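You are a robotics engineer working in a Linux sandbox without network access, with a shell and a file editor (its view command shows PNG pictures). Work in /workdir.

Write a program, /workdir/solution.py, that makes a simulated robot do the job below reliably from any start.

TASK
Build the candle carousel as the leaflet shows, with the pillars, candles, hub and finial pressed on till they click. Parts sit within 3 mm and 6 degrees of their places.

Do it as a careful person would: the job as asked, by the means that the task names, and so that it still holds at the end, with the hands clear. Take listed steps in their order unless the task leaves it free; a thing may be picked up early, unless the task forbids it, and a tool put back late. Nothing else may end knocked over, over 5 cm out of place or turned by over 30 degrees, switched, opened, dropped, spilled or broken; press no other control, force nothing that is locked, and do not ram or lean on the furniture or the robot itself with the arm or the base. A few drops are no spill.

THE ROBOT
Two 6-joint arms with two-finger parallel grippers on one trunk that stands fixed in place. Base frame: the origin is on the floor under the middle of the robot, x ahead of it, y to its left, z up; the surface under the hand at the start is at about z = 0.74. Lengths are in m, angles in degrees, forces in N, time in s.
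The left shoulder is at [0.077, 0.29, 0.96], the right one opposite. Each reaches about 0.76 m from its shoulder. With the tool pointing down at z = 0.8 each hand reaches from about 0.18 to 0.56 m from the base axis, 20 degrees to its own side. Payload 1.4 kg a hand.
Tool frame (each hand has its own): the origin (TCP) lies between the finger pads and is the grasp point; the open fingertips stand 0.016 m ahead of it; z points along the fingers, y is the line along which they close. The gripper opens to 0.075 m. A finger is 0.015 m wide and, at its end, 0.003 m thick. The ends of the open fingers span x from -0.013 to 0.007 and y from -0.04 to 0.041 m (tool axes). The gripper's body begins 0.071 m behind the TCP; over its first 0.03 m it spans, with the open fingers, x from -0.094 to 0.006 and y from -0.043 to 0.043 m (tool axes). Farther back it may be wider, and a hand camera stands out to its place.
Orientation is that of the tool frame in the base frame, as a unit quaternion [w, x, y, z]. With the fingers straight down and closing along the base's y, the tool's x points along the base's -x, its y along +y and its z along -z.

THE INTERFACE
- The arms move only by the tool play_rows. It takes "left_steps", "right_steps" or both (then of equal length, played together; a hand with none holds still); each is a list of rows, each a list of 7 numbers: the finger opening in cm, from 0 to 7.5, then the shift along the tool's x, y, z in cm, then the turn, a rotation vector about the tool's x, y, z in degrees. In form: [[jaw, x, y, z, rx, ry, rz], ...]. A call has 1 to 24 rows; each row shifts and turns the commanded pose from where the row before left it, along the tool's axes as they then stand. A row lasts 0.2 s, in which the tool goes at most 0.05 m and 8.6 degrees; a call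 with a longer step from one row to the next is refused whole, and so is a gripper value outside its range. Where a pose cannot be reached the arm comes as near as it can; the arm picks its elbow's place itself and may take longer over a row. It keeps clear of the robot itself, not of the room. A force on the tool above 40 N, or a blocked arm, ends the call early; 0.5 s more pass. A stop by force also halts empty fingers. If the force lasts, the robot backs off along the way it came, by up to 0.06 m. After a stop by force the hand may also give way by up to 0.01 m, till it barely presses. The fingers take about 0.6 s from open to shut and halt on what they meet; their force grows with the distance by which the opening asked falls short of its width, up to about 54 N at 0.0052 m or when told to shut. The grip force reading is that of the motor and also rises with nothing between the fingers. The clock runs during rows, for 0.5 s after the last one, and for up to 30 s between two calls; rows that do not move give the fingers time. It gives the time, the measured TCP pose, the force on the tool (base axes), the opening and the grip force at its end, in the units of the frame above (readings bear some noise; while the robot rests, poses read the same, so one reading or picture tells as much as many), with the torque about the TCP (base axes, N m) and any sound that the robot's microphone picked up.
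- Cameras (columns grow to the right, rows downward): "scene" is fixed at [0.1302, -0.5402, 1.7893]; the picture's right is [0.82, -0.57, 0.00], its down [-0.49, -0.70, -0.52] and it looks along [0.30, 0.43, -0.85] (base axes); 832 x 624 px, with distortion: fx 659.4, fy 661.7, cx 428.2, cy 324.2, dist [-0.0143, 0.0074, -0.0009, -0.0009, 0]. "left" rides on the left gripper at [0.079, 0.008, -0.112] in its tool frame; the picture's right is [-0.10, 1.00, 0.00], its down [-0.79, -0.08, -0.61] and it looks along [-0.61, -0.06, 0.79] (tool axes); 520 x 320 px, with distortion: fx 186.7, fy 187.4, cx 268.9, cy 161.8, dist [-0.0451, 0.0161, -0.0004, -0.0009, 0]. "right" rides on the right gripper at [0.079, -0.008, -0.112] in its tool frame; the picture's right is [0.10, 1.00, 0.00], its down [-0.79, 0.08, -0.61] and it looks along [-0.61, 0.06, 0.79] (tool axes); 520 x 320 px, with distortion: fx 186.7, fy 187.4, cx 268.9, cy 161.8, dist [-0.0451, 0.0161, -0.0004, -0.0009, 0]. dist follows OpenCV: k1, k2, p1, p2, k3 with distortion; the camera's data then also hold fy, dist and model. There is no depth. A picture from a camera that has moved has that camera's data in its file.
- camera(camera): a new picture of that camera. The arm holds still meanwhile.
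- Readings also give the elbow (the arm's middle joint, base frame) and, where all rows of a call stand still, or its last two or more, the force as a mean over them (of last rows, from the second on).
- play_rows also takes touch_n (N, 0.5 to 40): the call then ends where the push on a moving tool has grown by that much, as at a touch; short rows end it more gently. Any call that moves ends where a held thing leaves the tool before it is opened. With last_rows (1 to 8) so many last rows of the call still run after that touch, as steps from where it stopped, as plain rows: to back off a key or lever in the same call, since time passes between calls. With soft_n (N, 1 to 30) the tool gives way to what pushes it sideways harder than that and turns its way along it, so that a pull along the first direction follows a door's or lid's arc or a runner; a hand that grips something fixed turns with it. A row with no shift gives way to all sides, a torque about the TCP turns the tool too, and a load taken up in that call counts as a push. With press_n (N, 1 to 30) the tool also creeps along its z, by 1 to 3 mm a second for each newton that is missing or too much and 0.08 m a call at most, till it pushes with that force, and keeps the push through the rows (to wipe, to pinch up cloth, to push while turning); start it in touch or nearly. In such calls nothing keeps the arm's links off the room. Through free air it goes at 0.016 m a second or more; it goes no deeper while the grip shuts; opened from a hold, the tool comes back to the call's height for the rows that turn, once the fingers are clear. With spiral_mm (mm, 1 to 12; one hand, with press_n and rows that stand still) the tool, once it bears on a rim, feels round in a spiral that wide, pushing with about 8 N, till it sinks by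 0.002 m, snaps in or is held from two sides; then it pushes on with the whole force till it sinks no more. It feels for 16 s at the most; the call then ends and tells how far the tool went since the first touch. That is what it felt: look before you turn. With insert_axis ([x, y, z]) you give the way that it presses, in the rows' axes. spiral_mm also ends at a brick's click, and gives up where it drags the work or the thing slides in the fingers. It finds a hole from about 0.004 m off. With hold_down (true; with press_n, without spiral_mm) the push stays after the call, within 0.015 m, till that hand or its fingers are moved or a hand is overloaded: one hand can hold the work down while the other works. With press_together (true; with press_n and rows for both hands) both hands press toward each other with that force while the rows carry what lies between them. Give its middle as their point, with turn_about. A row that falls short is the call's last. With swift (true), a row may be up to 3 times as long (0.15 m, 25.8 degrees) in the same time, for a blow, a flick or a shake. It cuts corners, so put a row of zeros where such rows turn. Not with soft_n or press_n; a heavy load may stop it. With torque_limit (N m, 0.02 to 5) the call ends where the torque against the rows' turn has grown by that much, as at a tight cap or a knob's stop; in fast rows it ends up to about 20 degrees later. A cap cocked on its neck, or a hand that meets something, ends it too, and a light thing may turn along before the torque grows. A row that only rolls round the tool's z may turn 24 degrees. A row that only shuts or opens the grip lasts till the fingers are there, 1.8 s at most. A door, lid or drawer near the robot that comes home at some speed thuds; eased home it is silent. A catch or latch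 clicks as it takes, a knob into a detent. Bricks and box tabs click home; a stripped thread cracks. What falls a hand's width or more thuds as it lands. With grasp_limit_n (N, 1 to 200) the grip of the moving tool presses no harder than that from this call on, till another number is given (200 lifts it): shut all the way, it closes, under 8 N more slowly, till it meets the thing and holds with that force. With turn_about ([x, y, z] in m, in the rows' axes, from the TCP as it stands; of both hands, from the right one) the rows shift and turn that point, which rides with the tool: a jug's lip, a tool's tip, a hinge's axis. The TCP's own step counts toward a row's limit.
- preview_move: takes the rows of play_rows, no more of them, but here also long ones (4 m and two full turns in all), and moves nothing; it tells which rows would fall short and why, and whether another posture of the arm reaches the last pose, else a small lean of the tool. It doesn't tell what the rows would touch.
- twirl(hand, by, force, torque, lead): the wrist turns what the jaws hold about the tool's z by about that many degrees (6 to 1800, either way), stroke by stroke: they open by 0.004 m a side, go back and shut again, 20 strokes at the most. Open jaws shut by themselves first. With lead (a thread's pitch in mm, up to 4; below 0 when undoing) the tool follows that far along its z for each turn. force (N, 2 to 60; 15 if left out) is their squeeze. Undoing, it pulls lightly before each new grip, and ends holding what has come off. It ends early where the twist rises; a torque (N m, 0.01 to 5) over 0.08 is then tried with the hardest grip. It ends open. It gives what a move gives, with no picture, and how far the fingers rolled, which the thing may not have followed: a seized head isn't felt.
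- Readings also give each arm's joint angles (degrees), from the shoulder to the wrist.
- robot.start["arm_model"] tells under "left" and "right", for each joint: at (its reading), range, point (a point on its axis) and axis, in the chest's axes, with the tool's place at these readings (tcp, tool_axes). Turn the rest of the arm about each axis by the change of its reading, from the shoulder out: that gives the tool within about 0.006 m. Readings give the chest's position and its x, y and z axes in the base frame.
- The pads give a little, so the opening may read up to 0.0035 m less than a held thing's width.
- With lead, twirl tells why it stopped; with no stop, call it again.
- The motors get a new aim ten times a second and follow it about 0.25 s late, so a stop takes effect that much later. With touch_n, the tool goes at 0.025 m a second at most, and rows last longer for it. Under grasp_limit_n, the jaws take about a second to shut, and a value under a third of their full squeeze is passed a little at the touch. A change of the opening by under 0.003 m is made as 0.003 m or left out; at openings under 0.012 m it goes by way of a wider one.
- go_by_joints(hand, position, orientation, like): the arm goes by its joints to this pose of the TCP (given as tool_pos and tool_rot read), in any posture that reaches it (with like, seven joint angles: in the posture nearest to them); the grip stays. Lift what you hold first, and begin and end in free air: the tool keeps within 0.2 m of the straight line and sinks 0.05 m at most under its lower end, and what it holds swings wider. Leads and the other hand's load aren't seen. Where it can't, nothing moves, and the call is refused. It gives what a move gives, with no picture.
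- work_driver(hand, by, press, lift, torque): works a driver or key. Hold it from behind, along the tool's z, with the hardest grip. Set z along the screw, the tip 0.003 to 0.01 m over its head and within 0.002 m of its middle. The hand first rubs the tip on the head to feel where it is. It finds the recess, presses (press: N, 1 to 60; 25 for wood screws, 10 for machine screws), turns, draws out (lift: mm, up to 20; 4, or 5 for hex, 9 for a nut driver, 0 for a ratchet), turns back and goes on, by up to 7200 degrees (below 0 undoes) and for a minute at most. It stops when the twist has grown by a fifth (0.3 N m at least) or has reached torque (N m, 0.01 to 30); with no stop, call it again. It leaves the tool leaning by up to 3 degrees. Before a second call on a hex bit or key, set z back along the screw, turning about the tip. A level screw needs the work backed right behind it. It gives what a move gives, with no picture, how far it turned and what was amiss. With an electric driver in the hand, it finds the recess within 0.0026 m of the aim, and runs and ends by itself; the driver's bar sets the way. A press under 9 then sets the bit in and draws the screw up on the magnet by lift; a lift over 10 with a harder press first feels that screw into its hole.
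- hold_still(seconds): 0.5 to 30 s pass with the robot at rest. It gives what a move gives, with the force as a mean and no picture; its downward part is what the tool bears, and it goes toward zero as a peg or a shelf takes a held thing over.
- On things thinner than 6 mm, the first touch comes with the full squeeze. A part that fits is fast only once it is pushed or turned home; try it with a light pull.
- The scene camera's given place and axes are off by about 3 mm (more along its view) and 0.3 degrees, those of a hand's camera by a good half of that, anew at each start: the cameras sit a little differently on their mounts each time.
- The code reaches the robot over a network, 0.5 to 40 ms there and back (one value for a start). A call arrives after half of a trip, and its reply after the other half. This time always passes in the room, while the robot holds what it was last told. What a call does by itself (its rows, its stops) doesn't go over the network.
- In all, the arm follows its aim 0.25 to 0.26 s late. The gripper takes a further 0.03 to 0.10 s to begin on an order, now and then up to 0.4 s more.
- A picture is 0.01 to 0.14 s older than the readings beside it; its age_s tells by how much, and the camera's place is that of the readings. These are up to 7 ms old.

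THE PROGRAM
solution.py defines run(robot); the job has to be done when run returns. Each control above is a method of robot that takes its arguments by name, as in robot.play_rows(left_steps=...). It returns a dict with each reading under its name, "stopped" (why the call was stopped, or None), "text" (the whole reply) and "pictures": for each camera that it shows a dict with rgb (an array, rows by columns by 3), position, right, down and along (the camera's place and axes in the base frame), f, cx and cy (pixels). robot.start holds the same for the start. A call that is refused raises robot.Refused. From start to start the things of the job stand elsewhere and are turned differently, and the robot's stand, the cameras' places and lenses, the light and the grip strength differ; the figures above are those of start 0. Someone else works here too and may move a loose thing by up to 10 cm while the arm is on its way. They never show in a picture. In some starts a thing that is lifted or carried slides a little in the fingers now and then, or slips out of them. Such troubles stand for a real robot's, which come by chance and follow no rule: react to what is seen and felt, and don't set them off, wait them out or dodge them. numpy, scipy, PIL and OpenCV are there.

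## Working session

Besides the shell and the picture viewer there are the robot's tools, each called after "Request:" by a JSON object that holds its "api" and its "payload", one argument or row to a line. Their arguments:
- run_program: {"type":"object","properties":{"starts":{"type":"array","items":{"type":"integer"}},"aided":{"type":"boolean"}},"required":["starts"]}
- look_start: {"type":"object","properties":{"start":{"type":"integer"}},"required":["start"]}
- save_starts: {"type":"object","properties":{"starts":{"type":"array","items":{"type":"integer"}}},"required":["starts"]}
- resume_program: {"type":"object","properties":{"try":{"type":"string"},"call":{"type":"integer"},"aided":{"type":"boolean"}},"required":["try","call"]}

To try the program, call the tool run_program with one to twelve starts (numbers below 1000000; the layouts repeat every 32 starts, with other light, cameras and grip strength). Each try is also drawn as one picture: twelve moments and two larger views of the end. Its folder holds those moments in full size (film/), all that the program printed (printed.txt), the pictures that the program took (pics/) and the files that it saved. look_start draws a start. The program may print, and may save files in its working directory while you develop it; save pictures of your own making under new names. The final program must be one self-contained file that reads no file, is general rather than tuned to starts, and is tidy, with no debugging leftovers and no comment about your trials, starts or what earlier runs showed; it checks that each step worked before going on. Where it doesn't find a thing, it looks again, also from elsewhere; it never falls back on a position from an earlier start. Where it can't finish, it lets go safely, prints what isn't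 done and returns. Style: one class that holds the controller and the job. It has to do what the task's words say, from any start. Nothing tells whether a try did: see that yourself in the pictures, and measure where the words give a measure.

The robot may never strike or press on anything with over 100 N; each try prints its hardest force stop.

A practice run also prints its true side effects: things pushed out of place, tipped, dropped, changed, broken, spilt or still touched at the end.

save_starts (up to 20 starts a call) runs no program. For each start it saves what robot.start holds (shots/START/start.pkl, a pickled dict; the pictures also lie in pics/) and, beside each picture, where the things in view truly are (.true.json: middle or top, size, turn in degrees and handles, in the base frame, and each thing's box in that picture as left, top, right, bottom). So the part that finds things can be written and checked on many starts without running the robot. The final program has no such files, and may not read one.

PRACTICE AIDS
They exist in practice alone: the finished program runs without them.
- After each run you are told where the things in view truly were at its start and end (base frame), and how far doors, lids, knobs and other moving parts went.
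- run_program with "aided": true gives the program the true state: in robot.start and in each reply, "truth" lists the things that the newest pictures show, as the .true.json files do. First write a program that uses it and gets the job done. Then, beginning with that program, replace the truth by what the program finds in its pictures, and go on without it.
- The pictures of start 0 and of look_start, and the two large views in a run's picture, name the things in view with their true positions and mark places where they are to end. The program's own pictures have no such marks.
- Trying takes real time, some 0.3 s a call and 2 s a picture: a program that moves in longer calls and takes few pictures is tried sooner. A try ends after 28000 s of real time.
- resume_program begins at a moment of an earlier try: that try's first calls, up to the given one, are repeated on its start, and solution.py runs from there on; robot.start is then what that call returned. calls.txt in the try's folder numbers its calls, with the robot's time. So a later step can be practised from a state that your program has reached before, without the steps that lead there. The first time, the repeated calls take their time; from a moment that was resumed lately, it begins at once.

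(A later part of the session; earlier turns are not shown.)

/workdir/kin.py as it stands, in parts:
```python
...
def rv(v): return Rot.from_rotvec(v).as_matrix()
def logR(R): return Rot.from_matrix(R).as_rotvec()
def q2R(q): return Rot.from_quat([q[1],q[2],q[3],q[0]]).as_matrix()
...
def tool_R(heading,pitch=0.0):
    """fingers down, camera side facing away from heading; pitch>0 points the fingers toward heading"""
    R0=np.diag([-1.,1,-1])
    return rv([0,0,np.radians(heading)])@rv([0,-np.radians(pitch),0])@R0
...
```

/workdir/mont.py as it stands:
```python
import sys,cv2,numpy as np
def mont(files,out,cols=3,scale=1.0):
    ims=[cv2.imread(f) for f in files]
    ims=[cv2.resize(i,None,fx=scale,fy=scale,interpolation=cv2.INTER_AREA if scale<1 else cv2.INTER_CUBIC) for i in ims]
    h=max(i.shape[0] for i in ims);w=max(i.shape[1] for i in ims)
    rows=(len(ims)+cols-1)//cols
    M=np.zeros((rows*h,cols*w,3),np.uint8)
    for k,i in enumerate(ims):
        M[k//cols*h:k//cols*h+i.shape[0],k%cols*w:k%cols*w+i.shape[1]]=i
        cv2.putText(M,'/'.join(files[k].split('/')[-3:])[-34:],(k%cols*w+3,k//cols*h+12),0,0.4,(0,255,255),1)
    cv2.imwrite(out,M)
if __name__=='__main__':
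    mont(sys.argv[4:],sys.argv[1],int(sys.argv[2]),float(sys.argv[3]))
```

View /workdir/v/m.png

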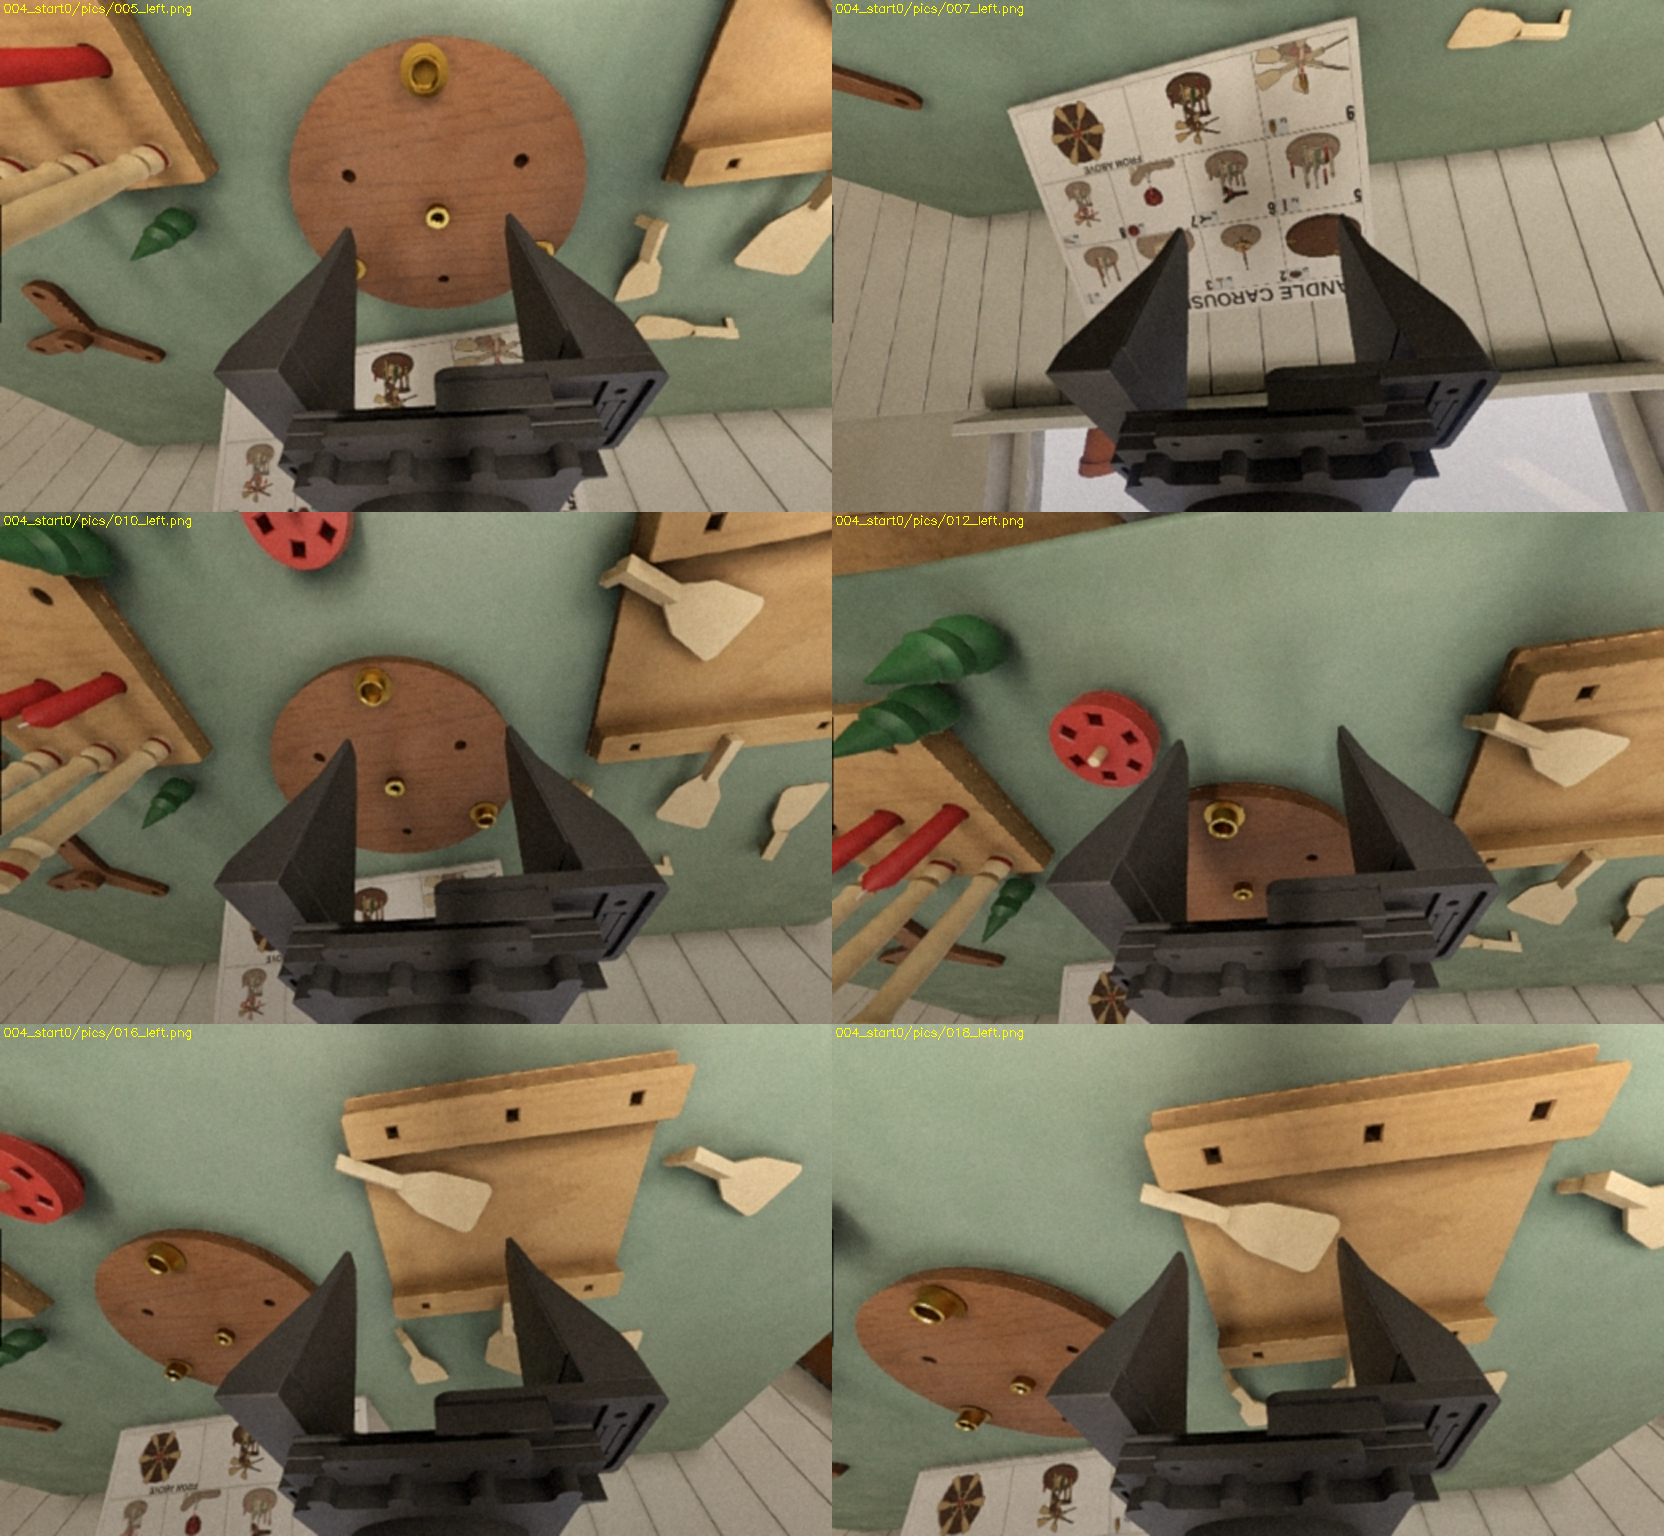

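View /workdir/v/m2.png

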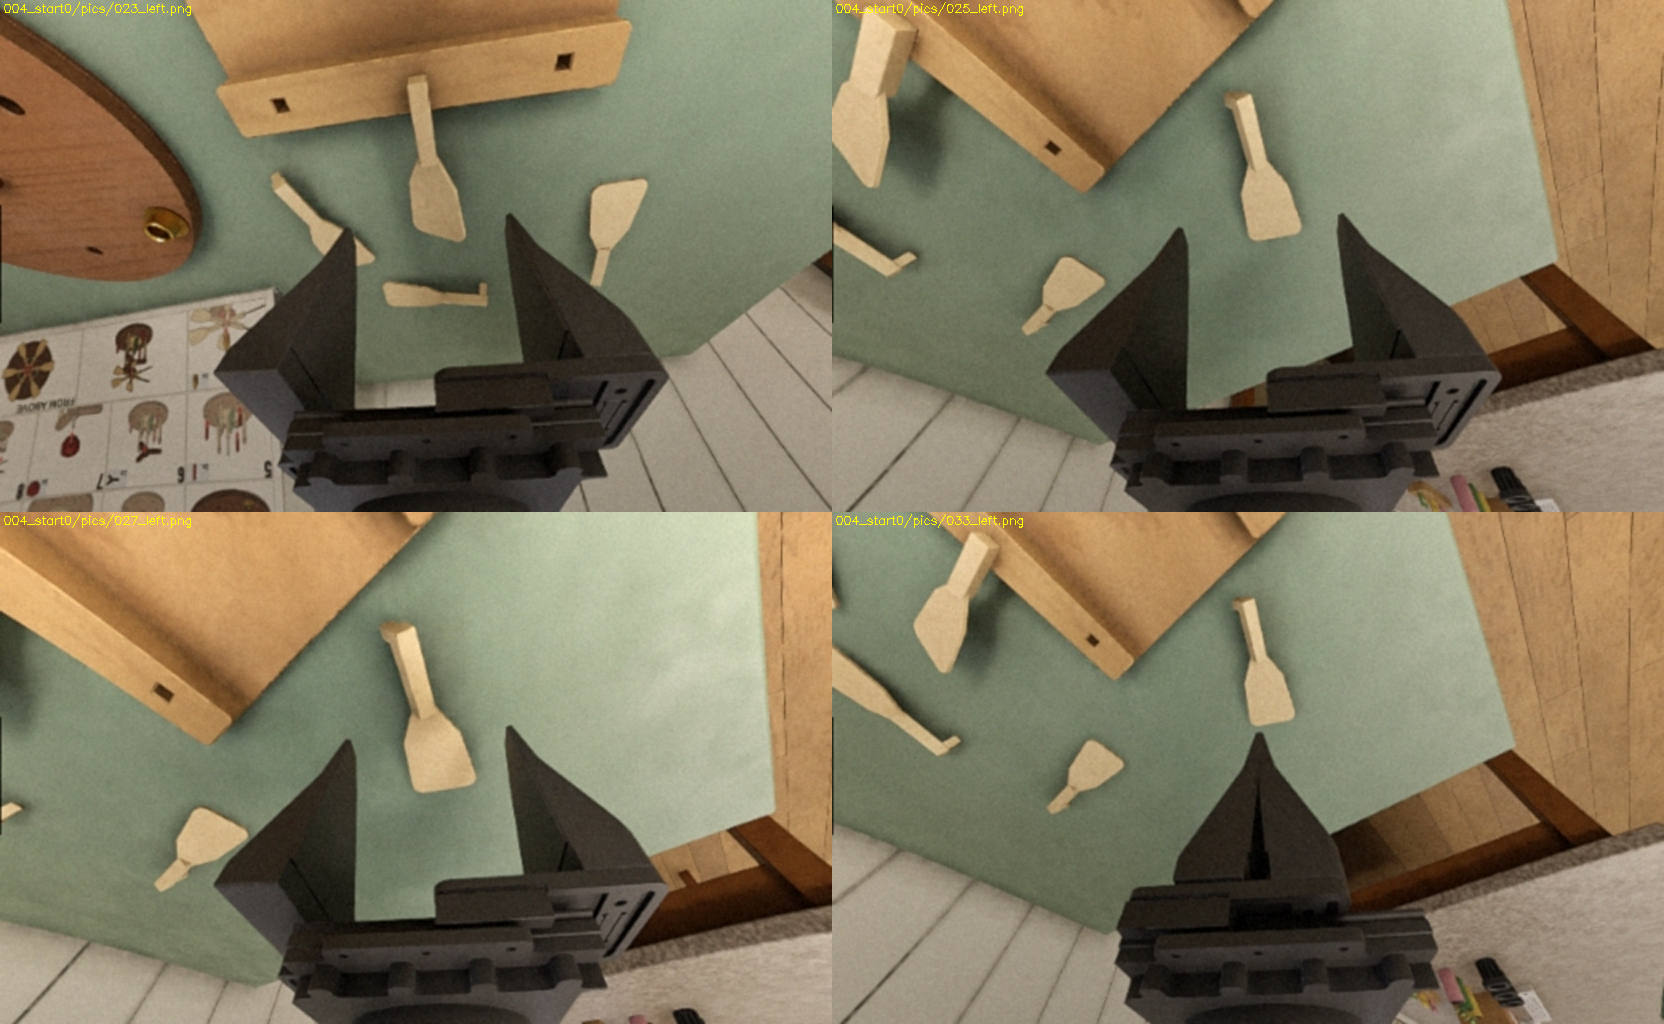

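```bash
cd /workdir
cat > explib.py <<'E'
import sys,os,time,pickle
import numpy as np
from kin import *
np.set_printoptions(precision=4,suppress=True,linewidth=150)
class X:
    def __init__(s,robot):
        s.robot=robot; s.r=robot.start; s.log=[]; s.f=open('log.txt','w')
        s.cmd={h:(np.array(robot.start[h+'_tool_pos']),q2R(robot.start[h+'_tool_rot'])) for h in('left','right')}
        s.jaw={'left':7.5,'right':7.5}
    def p(s,*a): print(*a,file=s.f,flush=True)
    def rows(s,h,p,R,jaw,step=0.04,n=None):
        p0,R0=s.cmd[h]; p=np.array(p,float); w=logR(R0.T@R)
        n=n or int(max(1,np.ceil(np.linalg.norm(p-p0)/step),np.ceil(np.degrees(np.linalg.norm(w))/7)))
        return [[float(x) for x in [jaw,*((R0@rv(w*i/n)).T@(p-p0)/n*100),*np.degrees(w/n)]] for i in range(n)]
    def move(s,h,p,R=None,jaw=None,step=0.04,n=None,**kw):
        if jaw is not None: s.jaw[h]=jaw
        if R is None: R=s.cmd[h][1]
        p=np.array(p,float)
        rows=s.rows(h,p,R,s.jaw[h],step,n)
        for i in range(0,len(rows),24):
            r=s.robot.play_rows(**{h+'_steps':rows[i:i+24]},**kw)
        s.cmd[h]=(p,R); s.r=r
        s.p(h,'t',r['t'],'cmd',p,'err',(np.array(r[h+'_tool_pos'])-p)*1000,np.degrees(logR(q2R(r[h+'_tool_rot'])@R.T)).round(1),r[h+'_ft_force'],r[h+'_opening'],r['stopped'],extra(r))
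        return r
    def grip(s,h,jaw,**kw):
        return s.move(h,s.cmd[h][0],None,jaw,**kw)
    def pic(s,c):
        r=s.robot.camera(camera=c); s.log.append(dict(cam=c,pic=r['pictures'][c],truth=r.get('truth'),r={k:v for k,v in s.r.items() if k not in('pictures','truth')}))
        s.truth=r.get('truth')
        return r
    def save(s): pickle.dump(s.log,open('log.pkl','wb'))
def extra(r):
    std=('t:','left_','right_','chest','left joints','right joints')
    return [l for l in r['text'].split('\n') if not l.startswith(std)]
E
cat > solution.py <<'E'
import sys
sys.path.insert(0,'/workdir')
from explib import *
def run(robot):
    x=X(robot)
    x.move('left',[0.25,0.45,1.0],tool_R(20,0))
    x.pic('scene')
    for p,R in [([0.28,-0.15,0.98],tool_R(0,0)),([0.25,-0.16,0.86],tool_R(0,0)),([0.24,-0.16,0.80],tool_R(0,0)),([0.25,-0.05,0.88],tool_R(0,0)),([0.25,0.0,0.86],tool_R(0,20)),([0.28,-0.14,0.88],tool_R(0,40)),([0.25,-0.25,0.88],tool_R(-40,20)),
        ([0.25,-0.25,0.98],tool_R(-40,0)),([0.36,-0.25,0.97],tool_R(0,0)),([0.36,-0.26,0.86],tool_R(0,0)),([0.42,-0.27,0.88],tool_R(-110,0)),([0.42,-0.27,0.95],tool_R(-30,0)),([0.6,-0.36,0.86],tool_R(0,25)),([0.59,-0.36,0.81],tool_R(0,20)),([0.5,-0.25,0.9],tool_R(40,20)),([0.5,-0.25,0.84],tool_R(90,20))]:
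        x.move('right',p,R); x.pic('right')
    x.pic('scene')
    x.save()
E
```

```text
(no output)
```

Request:
{"api": "run_program", "payload": {
  "starts": [0],
  "aided": true
}}

```text
start 0: the program ran to its end; ended at 29 s after 35 calls; force stops 0; side effects: none; picture: runs/005_start0/film.png
truly, at the start (base frame, m): carousel base middle [0.504, 0.101, 0.756], turned -93.0 degrees; turntable middle [0.311, -0.35, 0.83], turned -70.0 degrees; fir tree middle [0.485, -0.121, 0.771], turned -172.0 degrees; fir tree middle [0.272, 0.006, 0.771], turned 43.0 degrees; fir tree middle [0.299, -0.045, 0.771], turned -175.0 degrees; three-armed yoke middle [0.622, -0.37, 0.752], turned -167.0 degrees; vane middle [0.405, 0.566, 0.747], turned 64.0 degrees; vane middle [0.381, 0.321, 0.752], turned 61.0 degrees; vane middle [0.593, 0.293, 0.747], turned 10.0 degrees; vane middle [0.642, 0.541, 0.747], turned -177.0 degrees; vane middle [0.54, 0.39, 0.767], turned 0.0 degrees; vane middle [0.705, 0.375, 0.747], turned -95.0 degrees; pillar middle [0.428, -0.088, 0.825], turned -92.0 degrees; candle middle [0.373, -0.086, 0.783], turned -92.0 degrees; pillar middle [0.426, -0.14, 0.825], turned -92.0 degrees; candle middle [0.371, -0.138, 0.783], turned -92.0 degrees
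truly, at the end (base frame, m): carousel base middle [0.504, 0.101, 0.756], turned -93.0 degrees; turntable middle [0.311, -0.35, 0.83], turned -70.0 degrees; fir tree middle [0.485, -0.121, 0.771], turned -172.0 degrees; fir tree middle [0.272, 0.006, 0.771], turned 43.0 degrees; fir tree middle [0.299, -0.045, 0.771], turned -175.0 degrees; three-armed yoke middle [0.622, -0.37, 0.752], turned -167.0 degrees; vane middle [0.405, 0.566, 0.747], turned 64.0 degrees; vane middle [0.381, 0.321, 0.752], turned 61.0 degrees; vane middle [0.593, 0.293, 0.747], turned 10.0 degrees; vane middle [0.642, 0.541, 0.747], turned -177.0 degrees; vane middle [0.54, 0.39, 0.767], turned 0.0 degrees; vane middle [0.705, 0.375, 0.747], turned -95.0 degrees; pillar middle [0.428, -0.088, 0.825], turned -92.0 degrees; candle middle [0.373, -0.086, 0.783], turned -92.0 degrees; pillar middle [0.426, -0.14, 0.825], turned -92.0 degrees; candle middle [0.371, -0.138, 0.783], turned -92.0 degrees
```

```bash
cd /workdir; d=$(ls -d runs/*|tail -1); cat $d/log.txt | cut -c1-200; f=($(ls $d/pics/*_right.png)); python3 mont.py v/m.png 3 1.1 ${f[@]:1:16}
```

```text
left t 2.2 cmd [0.25 0.45 1.  ] err [-2.5 -0.9  1.2] [0.1 0.2 0.2] [-5.3, -4.3, -4.0] 0.0751 None []
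right t 3.1 cmd [ 0.28 -0.15  0.98] err [-0.8  1.9 -0.6] [0.  0.2 0.1] [3.8, 2.8, 1.9] 0.0751 None []
right t 4.5 cmd [ 0.25 -0.16  0.86] err [1.7 1.5 1.7] [ 0.2 -0.1  0.2] [2.7, 0.3, 3.4] 0.0751 None []
right t 5.5 cmd [ 0.24 -0.16  0.8 ] err [1.1 1.5 2.1] [ 0.3 -0.3  0.2] [0.5, -0.7, 1.9] 0.0751 None []
right t 6.9 cmd [ 0.25 -0.05  0.88] err [-1.9  0.7  1.2] [ 0.3 -0.1  0.1] [-2.9, -4.7, -1.6] 0.0751 None []
right t 8.0 cmd [0.25 0.   0.86] err [0.8 3.1 4.3] [ 0.8 -0.2  0. ] [1.2, 1.1, 1.9] 0.0751 None []
right t 9.4 cmd [ 0.28 -0.14  0.88] err [-0.4  2.3  0.2] [0.4 0.  0.4] [0.6, 5.0, 1.0] 0.0751 None []
right t 11.4 cmd [ 0.25 -0.25  0.88] err [-1.2  0.6 -0.7] [-0.2 -0.1  0.3] [4.3, 1.9, 1.4] 0.0751 None []
right t 12.6 cmd [ 0.25 -0.25  0.98] err [-3.1  1.2  0.5] [-0.3 -0.  -0.1] [-5.0, 1.4, -4.8] 0.0751 None []
right t 14.4 cmd [ 0.36 -0.25  0.97] err [-0.9 -0.5  0.6] [ 0.   0.1 -0.5] [-7.5, -0.1, -3.7] 0.0751 None []
right t 15.6 cmd [ 0.36 -0.26  0.86] err [2.1 0.7 1.3] [ 0.  -0.3 -0.1] [0.2, 0.8, 2.9] 0.0751 None []
right t 19.3 cmd [ 0.42 -0.27  0.88] err [ 1.1  0.3 -0.9] [ 0.2 -0.   0.2] [7.0, 0.5, 0.3] 0.0751 None []
right t 22.4 cmd [ 0.42 -0.27  0.95] err [-0.4 -0.8  0.7] [ 0.  -0.4 -0.1] [7.8, -1.1, 2.3] 0.0751 None []
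right t 24.3 cmd [ 0.6  -0.36  0.86] err [0.  0.5 4. ] [ 0.1  0.  -0.3] [-14.3, 2.4, -2.0] 0.0751 None []
right t 25.2 cmd [ 0.59 -0.36  0.81] err [1.4 0.1 3.1] [ 0.2  0.1 -0.1] [-11.3, 2.4, -0.6] 0.0751 None []
right t 27.0 cmd [ 0.5  -0.25  0.9 ] err [ 3.8 -1.  -3.1] [-0.1 -0.1 -0.4] [-2.7, 0.2, -1.1] 0.0751 None []
right t 29.2 cmd [ 0.5  -0.25  0.84] err [-0.5  0.2  1.2] [-0.  -0.1 -0.1] [-0.4, -0.3, 0.9] 0.0751 None []
```

View /workdir/v/m.png

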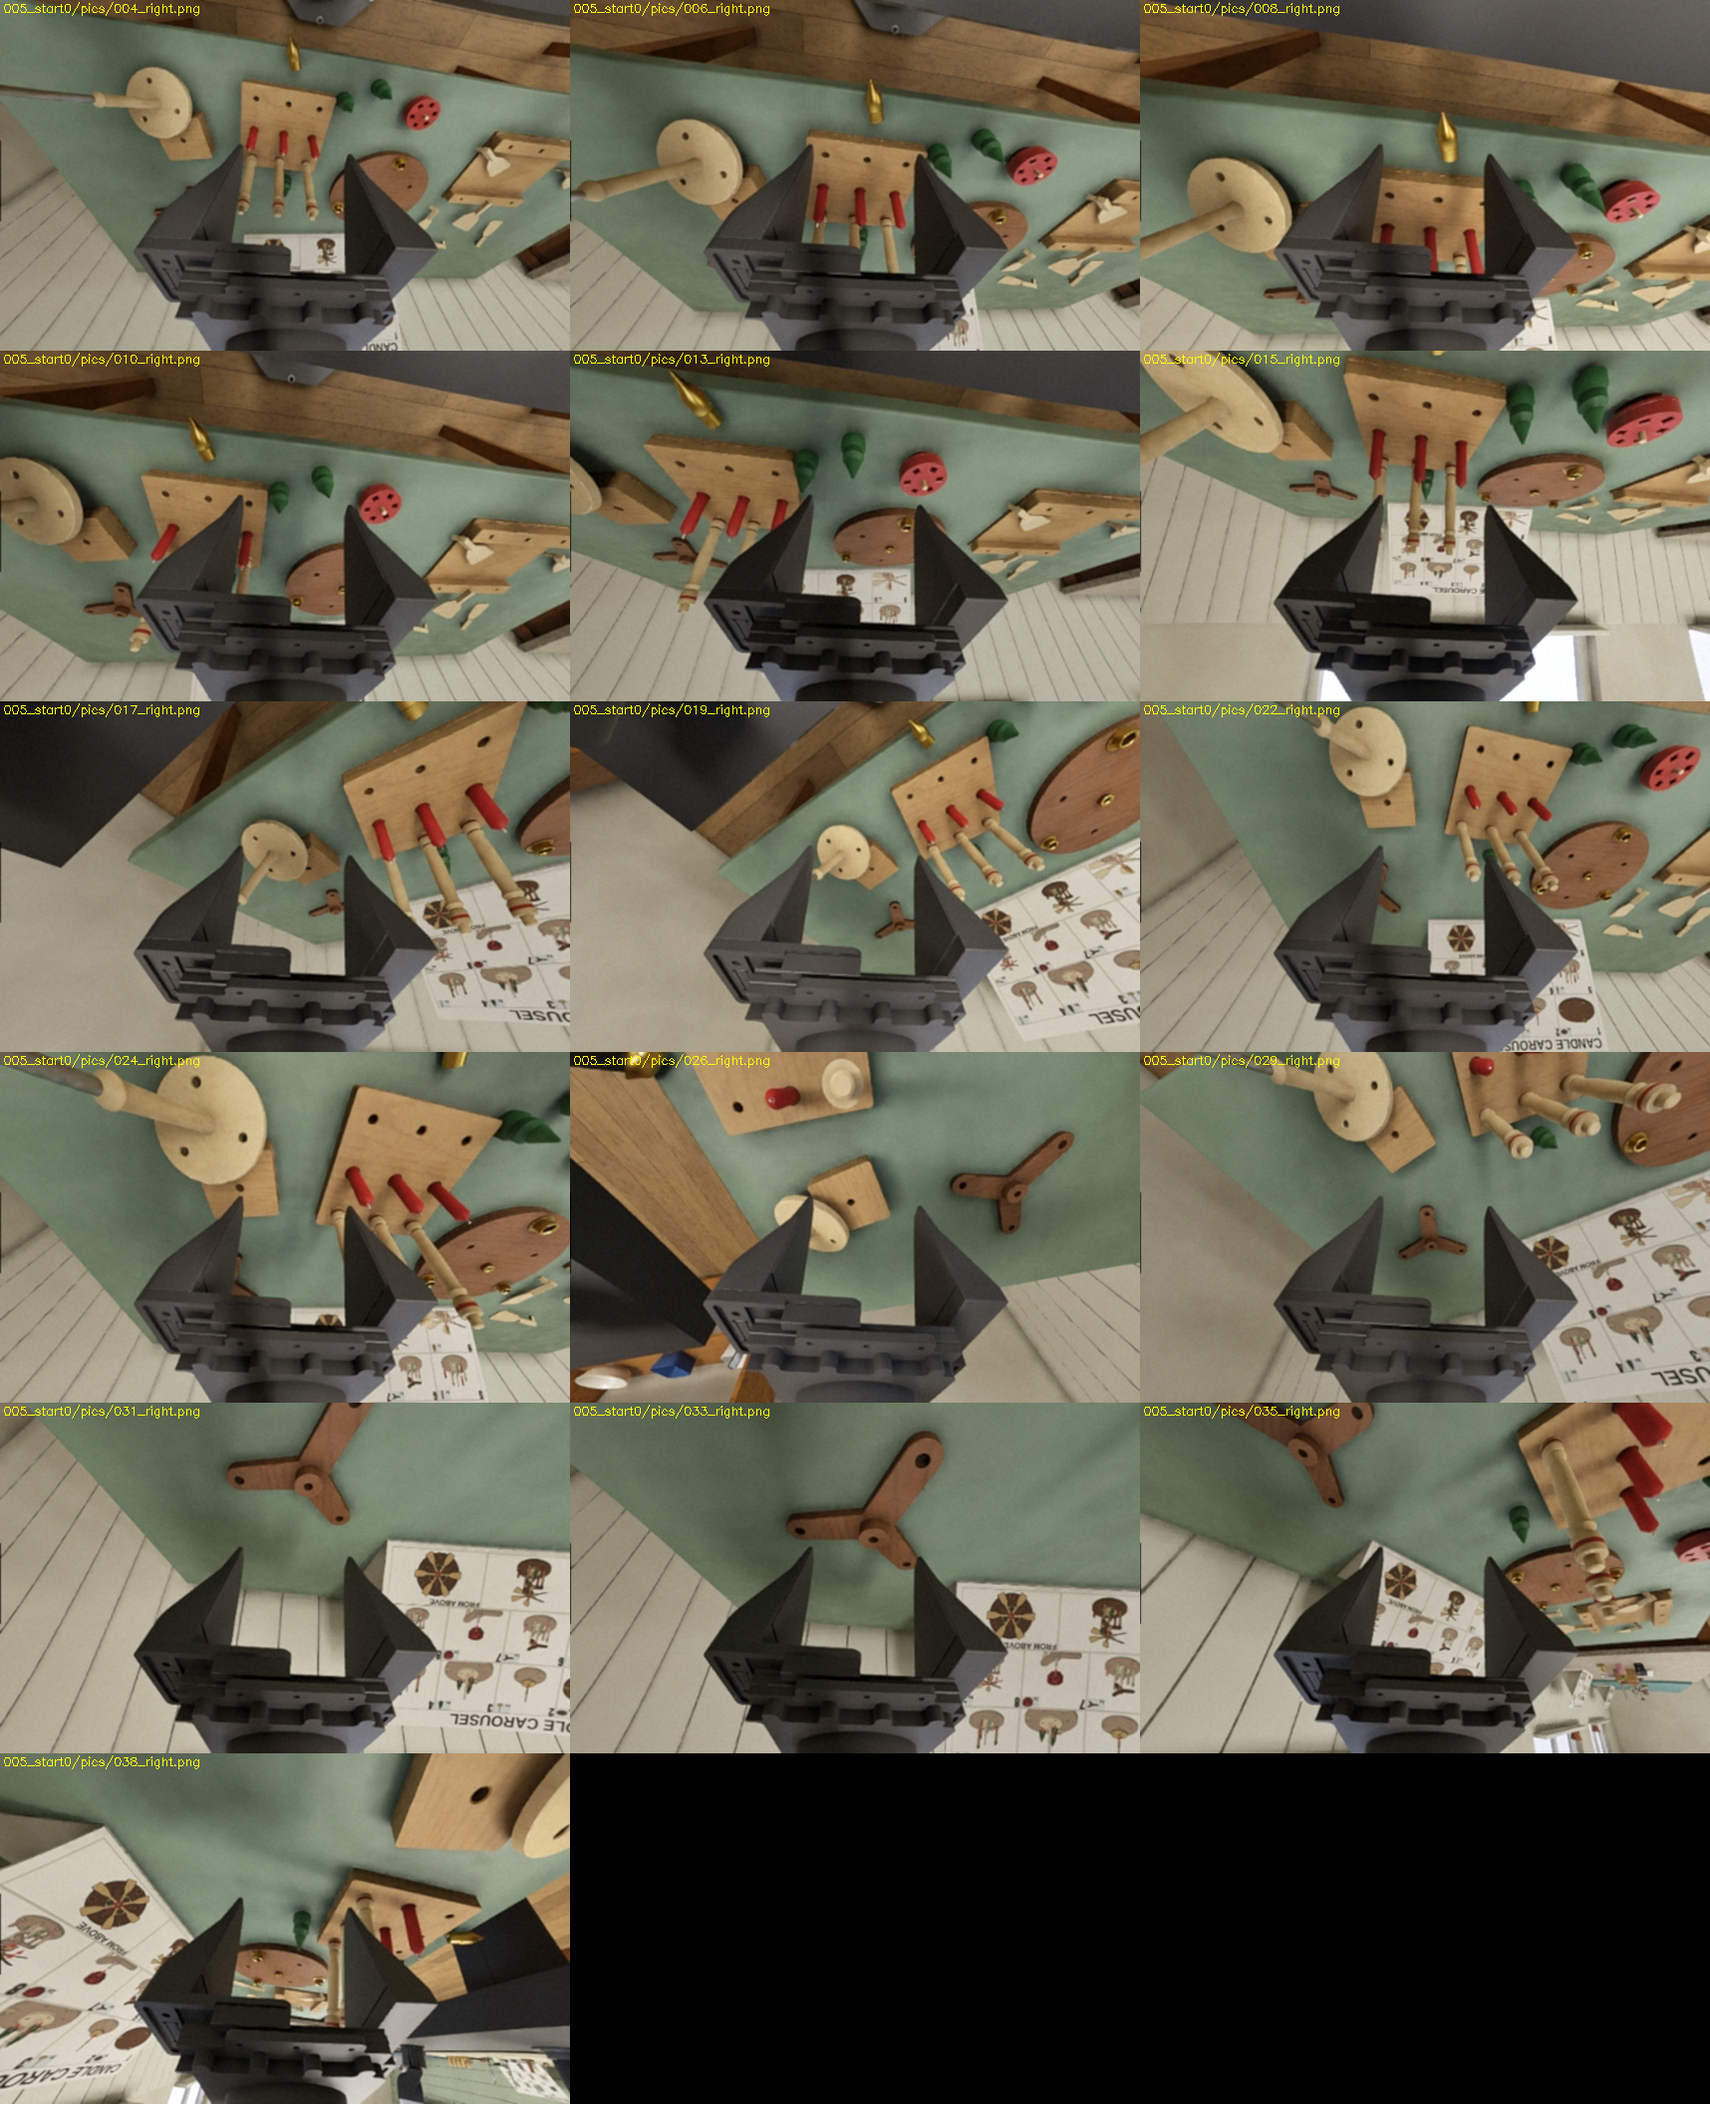

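```bash
cd /workdir; cat > solution.py <<'E'
import sys
sys.path.insert(0,'/workdir')
from explib import *
def near(x,name,p):
    ts=[t for t in (x.truth or []) if t['name']==name]
    if not ts: return None
    t=min(ts,key=lambda t:np.linalg.norm(np.array(t['centre'])-p)); return t['centre'],t['yaw'],t['tilt']
def run(robot):
    x=X(robot)
    x.move('left',[0.33,0.06,1.0],tool_R(-70,45),jaw=7.5)
    def show(name,p,R,jaw,dz,back=True):
        p=np.array(p)
        x.move('right',[p[0],p[1],0.97],R,jaw=jaw)
        x.move('right',p+[0,0,0.04]); x.pic('right')
        x.move('right',p,step=0.015); x.pic('right')
        x.grip('right',0); x.pic('right'); x.p(name,near(x,name,p))
        x.move('right',p+[0,0,0.03],step=0.01); x.pic('right'); x.p(name,near(x,name,p))
        x.move('right',[p[0],p[1],1.0]); x.pic('right')
        x.move('right',[0.27,-0.02,0.98+dz],tool_R(60,20)); x.pic('right');x.pic('left'); x.p(name,near(x,name,x.cmd['right'][0]))
        x.move('right',[0.27,0.0,1.02+dz],tool_R(60,45)); x.pic('left'); x.p(name,near(x,name,x.cmd['right'][0]))
        x.move('right',[p[0],p[1],1.0],R)
        x.move('right',p+[0,0,0.03]); x.move('right',p+[0,0,0.001],step=0.01); x.pic('right')
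        x.grip('right',jaw); x.move('right',[p[0],p[1],0.97]); x.pic('right'); x.p(name,near(x,name,p))
    show('fir tree',[0.272,0.006,0.775],tool_R(50,0),4.5,0)
    show('candle',[0.373,-0.086,0.805],tool_R(90,0),3,0)
    show('pillar',[0.428,-0.088,0.865],tool_R(0,15),3.5,0.05)
    x.save()
E
```

```text
(no output)
```

Request:
{"api": "run_program", "payload": {
  "starts": [0],
  "aided": true
}}

```text
start 0: the program ran to its end; ended at 56 s after 70 calls; force stops 0; side effects: none; picture: runs/006_start0/film.png
truly, at the start (base frame, m): carousel base middle [0.504, 0.101, 0.756], turned -93.0 degrees; turntable middle [0.311, -0.35, 0.83], turned -70.0 degrees; fir tree middle [0.485, -0.121, 0.771], turned -172.0 degrees; fir tree middle [0.272, 0.006, 0.771], turned 43.0 degrees; fir tree middle [0.299, -0.045, 0.771], turned -175.0 degrees; three-armed yoke middle [0.622, -0.37, 0.752], turned -167.0 degrees; vane middle [0.405, 0.566, 0.747], turned 64.0 degrees; vane middle [0.381, 0.321, 0.752], turned 61.0 degrees; vane middle [0.593, 0.293, 0.747], turned 10.0 degrees; vane middle [0.642, 0.541, 0.747], turned -177.0 degrees; vane middle [0.54, 0.39, 0.767], turned 0.0 degrees; vane middle [0.705, 0.375, 0.747], turned -95.0 degrees; pillar middle [0.428, -0.088, 0.825], turned -92.0 degrees; candle middle [0.373, -0.086, 0.783], turned -92.0 degrees; pillar middle [0.426, -0.14, 0.825], turned -92.0 degrees; candle middle [0.371, -0.138, 0.783], turned -92.0 degrees
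truly, at the end (base frame, m): carousel base middle [0.504, 0.101, 0.756], turned -93.0 degrees; turntable middle [0.311, -0.35, 0.83], turned -70.0 degrees; fir tree middle [0.485, -0.121, 0.771], turned -172.0 degrees; fir tree middle [0.272, 0.006, 0.771], turned 43.0 degrees; fir tree middle [0.299, -0.045, 0.771], turned -175.0 degrees; three-armed yoke middle [0.622, -0.37, 0.752], turned -167.0 degrees; vane middle [0.381, 0.321, 0.752], turned 61.0 degrees; vane middle [0.593, 0.293, 0.747], turned 10.0 degrees; vane middle [0.642, 0.541, 0.747], turned -177.0 degrees; vane middle [0.54, 0.39, 0.767], turned 0.0 degrees; vane middle [0.705, 0.375, 0.747], turned -95.0 degrees; pillar middle [0.428, -0.088, 0.825], turned -92.0 degrees; candle middle [0.373, -0.086, 0.783], turned -92.0 degrees; pillar middle [0.426, -0.14, 0.825], turned -92.0 degrees; candle middle [0.374, -0.139, 0.783], turned -90.0 degrees; pillar middle [0.424, -0.192, 0.825], turned -92.0 degrees
```

```bash
cd /workdir; d=$(ls -d runs/*|tail -1); cat $d/log.txt | cut -c1-200 | grep -v "None \[\]$" ; grep -A1 -B0 "0.775\]\|0.805\]\|0.865\]" $d/log.txt | cut -c1-130 | head -20; f=($(ls $d/pics/*.png)); echo ${#f[@]}; python3 mont.py v/m.png 3 1.1 ${f[4]} ${f[6]} ${f[9]} ${f[14]} ${f[16]} ${f[19]} ${f[24]} ${f[26]} ${f[29]} ${f[10]} ${f[20]} ${f[30]}
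```

```text
right t 4.7 cmd [0.272 0.006 0.97 ] err [ 12.  -47.   12.6] [ -0.7   0.4 -17.7] [-0.5, -3.2, -1.7] 0.0448 None ['right hand out of reach, approached as far as the arm can: row 6 (row 6: the arm would 
right t 5.4 cmd [0.272 0.006 0.815] err [ 12.  -47.  167.6] [ -0.7   0.4 -17.7] [-1.2, -3.7, -1.1] 0.0448 None ['right hand out of reach, approached as far as the arm can: row 1 (row 1: the arm would 
right t 6.2 cmd [0.272 0.006 0.775] err [ 12.  -47.  207.6] [ -0.7   0.4 -17.7] [-1.3, -3.2, -2.2] 0.0448 None ['right hand out of reach, approached as far as the arm can: row 1 (row 1: the arm would 
fir tree ([0.272, 0.006, 0.771], 43.0, 0)
right t 8.7 cmd [0.272 0.006 0.805] err [ 10.8 -47.3 195.6] [ -1.6   0.5 -17.4] [-2.2, -2.8, -3.1] 0.0 None ['right hand out of reach, approached as far as the arm can: row 4 (row 4: joint 4 at its en
fir tree ([0.272, 0.006, 0.771], 43.0, 0)
right t 9.5 cmd [0.272 0.006 1.   ] err [ 11.4 -47.3   1.2] [ -1.5   0.3 -17.4] [-4.7, -7.9, -7.1] 0.0 None ['right hand out of reach, approached as far as the arm can: row 1 (row 1: joint 4 at its en
fir tree ([0.272, 0.006, 0.771], 43.0, 0)
fir tree ([0.272, 0.006, 0.771], 43.0, 0)
right t 15.0 cmd [0.272 0.006 0.805] err [ -1.2 -45.2 204.7] [  3.    0.  -15.3] [-9.5, -8.4, 5.9] 0.0 None ['right hand out of reach, approached as far as the arm can: row 1 (row 1: the arm would mee
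right t 15.7 cmd [0.272 0.006 0.776] err [ -1.1 -45.3 233.6] [  3.    0.  -15.3] [-5.8, -4.8, 8.5] 0.0 None ['right hand out of reach, approached as far as the arm can: row 1 (row 1: the arm would mee
right t 17.4 cmd [0.272 0.006 0.97 ] err [  9.3 -52.1  34.5] [ -1.5   0.6 -17.5] [-1.3, -4.3, -2.9] 0.0446 None ['right hand out of reach, approached as far as the arm can: row 1 (row 1: joint 4 at it
fir tree ([0.272, 0.006, 0.771], 43.0, 0)
candle ([0.373, -0.086, 0.783], -92.0, 0)
candle ([0.373, -0.086, 0.783], -92.0, 0)
right t 25.6 cmd [ 0.373 -0.086  1.   ] err [-22.3 -69.8  22.4] [  0.5  -0.5 -17. ] [2.1, 0.8, 1.5] 0.0 None ['right hand out of reach, approached as far as the arm can: row 5 (row 5: joint 4 at its e
candle ([0.373, -0.086, 0.783], -92.0, 0)
candle ([0.373, -0.086, 0.783], -92.0, 0)
candle ([0.373, -0.086, 0.783], -92.0, 0)
pillar ([0.428, -0.088, 0.825], -92.0, 0)
pillar ([0.428, -0.088, 0.825], -92.0, 0)
pillar ([0.428, -0.088, 0.825], -92.0, 0)
pillar ([0.428, -0.088, 0.825], -92.0, 0)
pillar ([0.428, -0.088, 0.825], -92.0, 0)
right t 6.2 cmd [0.272 0.006 0.775] err [ 12.  -47.  207.6] [ -0.7   0.4 -17.7] [-1.3, -3.2, -2.2] 0.0448 None ['right hand out of
right t 7.3 cmd [0.272 0.006 0.775] err [ 11.9 -43.8 206.8] [ -0.3   0.1 -17.4] [0.1, -0.3, -0.6] 0.0 None []
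fir tree ([0.272, 0.006, 0.771], 43.0, 0)
right t 8.7 cmd [0.272 0.006 0.805] err [ 10.8 -47.3 195.6] [ -1.6   0.5 -17.4] [-2.2, -2.8, -3.1] 0.0 None ['right hand out of re
fir tree ([0.272, 0.006, 0.771], 43.0, 0)
--
right t 15.0 cmd [0.272 0.006 0.805] err [ -1.2 -45.2 204.7] [  3.    0.  -15.3] [-9.5, -8.4, 5.9] 0.0 None ['right hand out of re
right t 15.7 cmd [0.272 0.006 0.776] err [ -1.1 -45.3 233.6] [  3.    0.  -15.3] [-5.8, -4.8, 8.5] 0.0 None ['right hand out of re
--
right t 21.7 cmd [ 0.373 -0.086  0.805] err [-21.2 -67.9  43.5] [  0.3  -0.5 -17.1] [0.6, 1.1, 0.4] 0.0297 None []
right t 22.7 cmd [ 0.373 -0.086  0.805] err [-21.5 -68.2  42.7] [  0.5  -0.5 -17.1] [0.2, 1.2, 0.8] 0.0 None []
candle ([0.373, -0.086, 0.783], -92.0, 0)
--
right t 41.4 cmd [ 0.428 -0.088  0.865] err [-24.4 -83.7  24. ] [  1.   -0.8 -17. ] [4.0, 1.8, 2.9] 0.0349 None []
right t 42.3 cmd [ 0.428 -0.088  0.865] err [-25.1 -83.6  23.1] [  0.9  -0.7 -17.1] [-1.2, -0.7, -0.3] 0.0 None []
pillar ([0.428, -0.088, 0.825], -92.0, 0)
33
```

View /workdir/v/m.png

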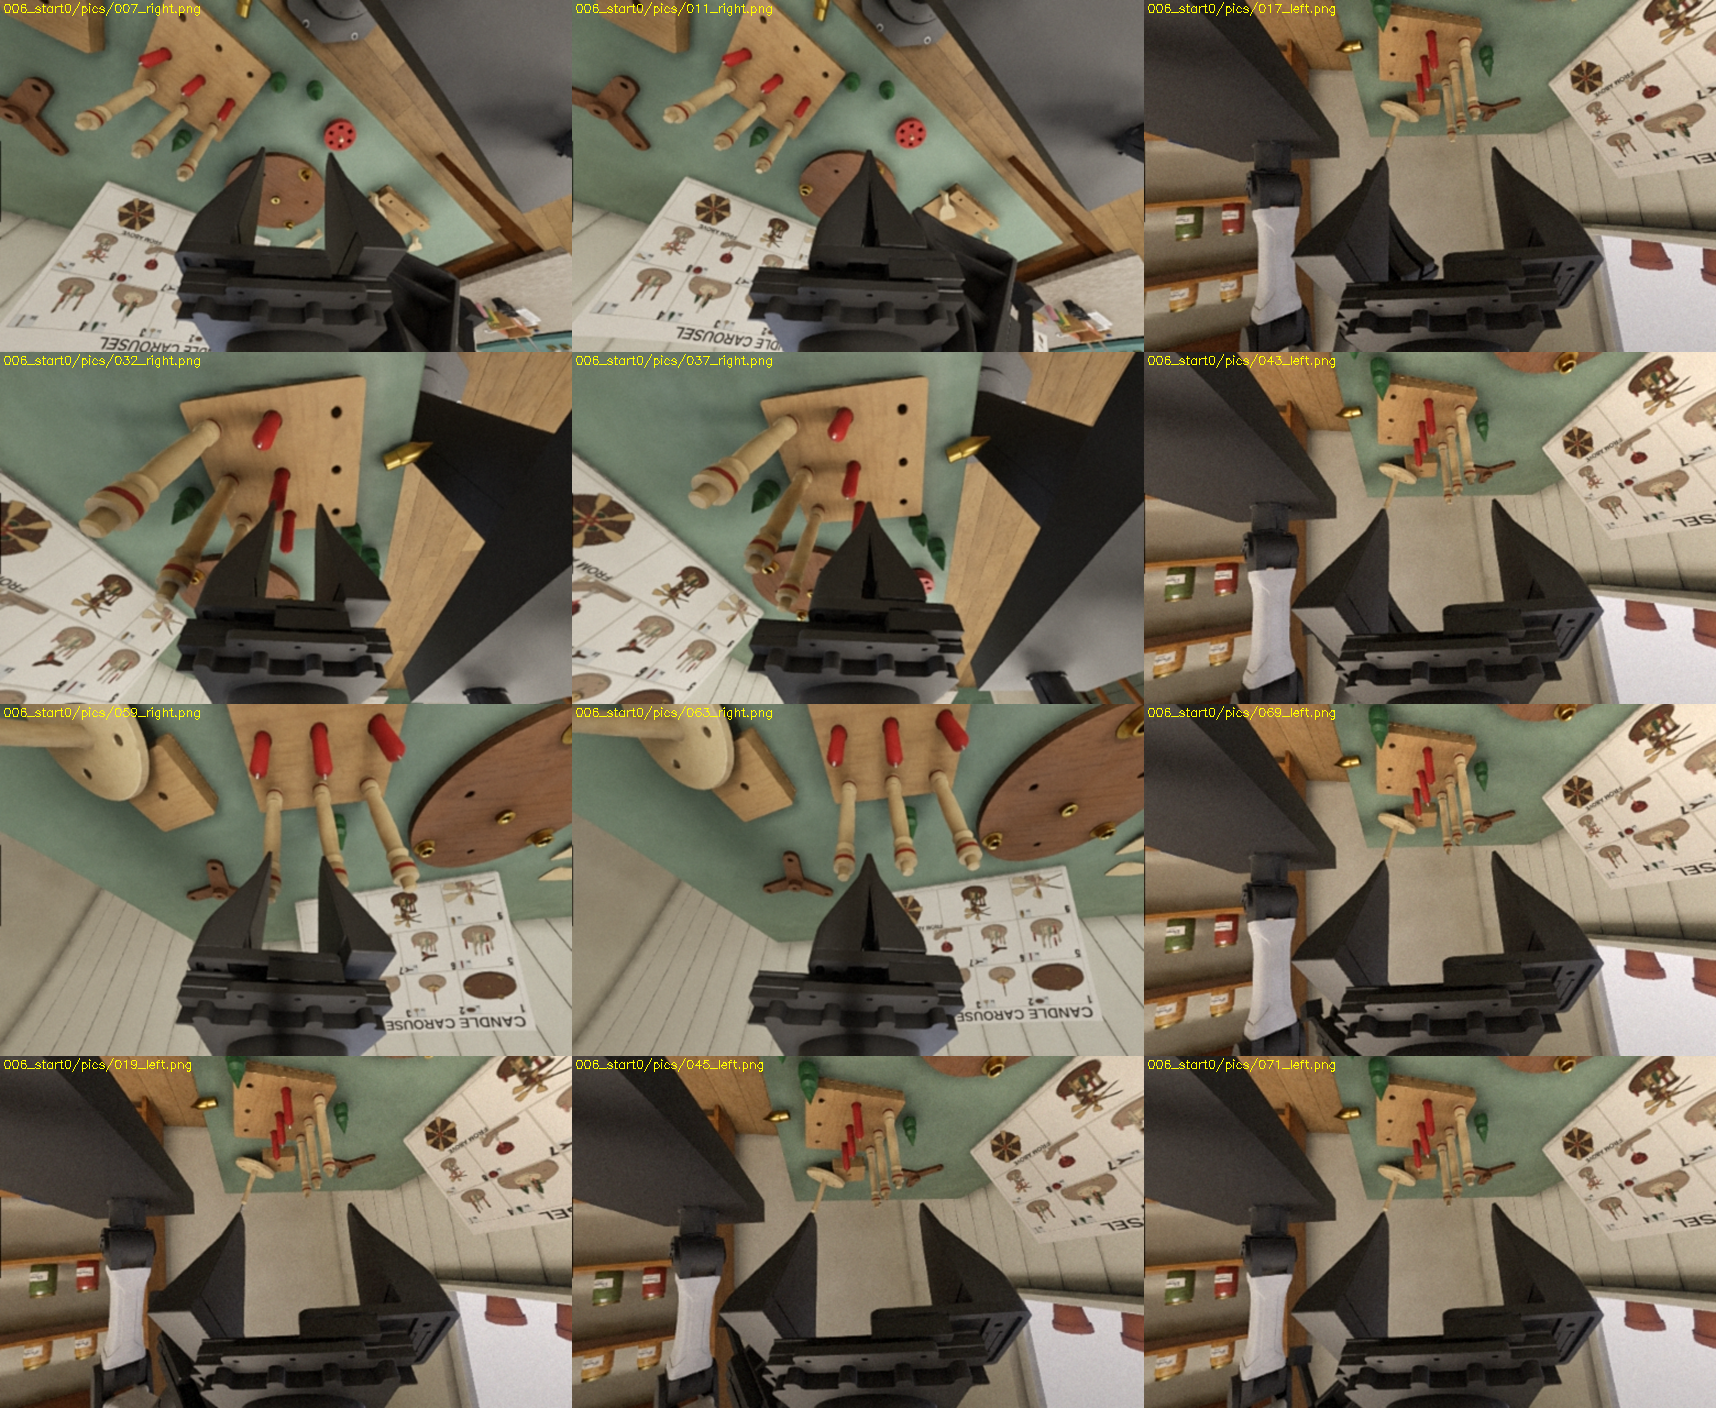

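```bash
cd /workdir
python3 - <<'E'
import pickle,cv2,numpy as np
seen={}
for r in ['005_start0','006_start0']:
    for e in pickle.load(open(f'runs/{r}/log.pkl','rb')):
        for t in e['truth'] or []:
            seen.setdefault((t['name'],tuple(t['centre'])),t)
for k,t in seen.items():
    if k[0] not in('vane','fir tree','pillar','candle'): print(t)
def crop(f,x,y,w,s=6):
    im=cv2.imread(f); im=cv2.copyMakeBorder(im,100,100,100,100,0)[y+100-w//2:y+100+w//2,x+100-w//2:x+100+w//2]
    return cv2.resize(im,(420,420),interpolation=cv2.INTER_CUBIC)
a='runs/005_start0/pics/';b='runs/006_start0/pics/';c='runs/004_start0/pics/'
L=[crop(a+'008_right.png',281,125,70),crop(a+'013_right.png',113,45,80),crop(a+'015_right.png',410,50,90),crop(a+'015_right.png',460,65,90),
crop(b+'032_right.png',110,140,110),crop(a+'017_right.png',450,110,110),crop(a+'024_right.png',170,70,170),crop(a+'033_right.png',275,100,170),
crop(c+'012_left.png',170,143,90),crop(c+'005_left.png',265,45,60),crop(c+'005_left.png',273,135,40),crop(c+'018_left.png',70,180,70),
crop(c+'027_left.png',265,120,130),crop(c+'010_left.png',425,60,120),crop(c+'007_left.png',420,20,100),crop(c+'025_left.png',30,60,130)]
cv2.imwrite('v/m.png',np.vstack([np.hstack(L[i:i+4]) for i in range(0,16,4)]))
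E
```

```text
{'name': 'carousel base', 'centre': [0.504, 0.101, 0.756], 'size': [0.23, 0.23, 0.032], 'yaw': -93.0, 'tilt': 0, 'foot_top_z': [0.74, 0.772]}
{'name': 'turntable', 'centre': [0.311, -0.35, 0.83], 'size': [0.104, 0.104, 0.197], 'yaw': -70.0, 'tilt': 25, 'foot_top_z': [0.716, 0.944]}
{'name': 'three-armed yoke', 'centre': [0.622, -0.37, 0.752], 'size': [0.154, 0.137, 0.025], 'yaw': -167.0, 'tilt': 0, 'foot_top_z': [0.74, 0.765]}
```

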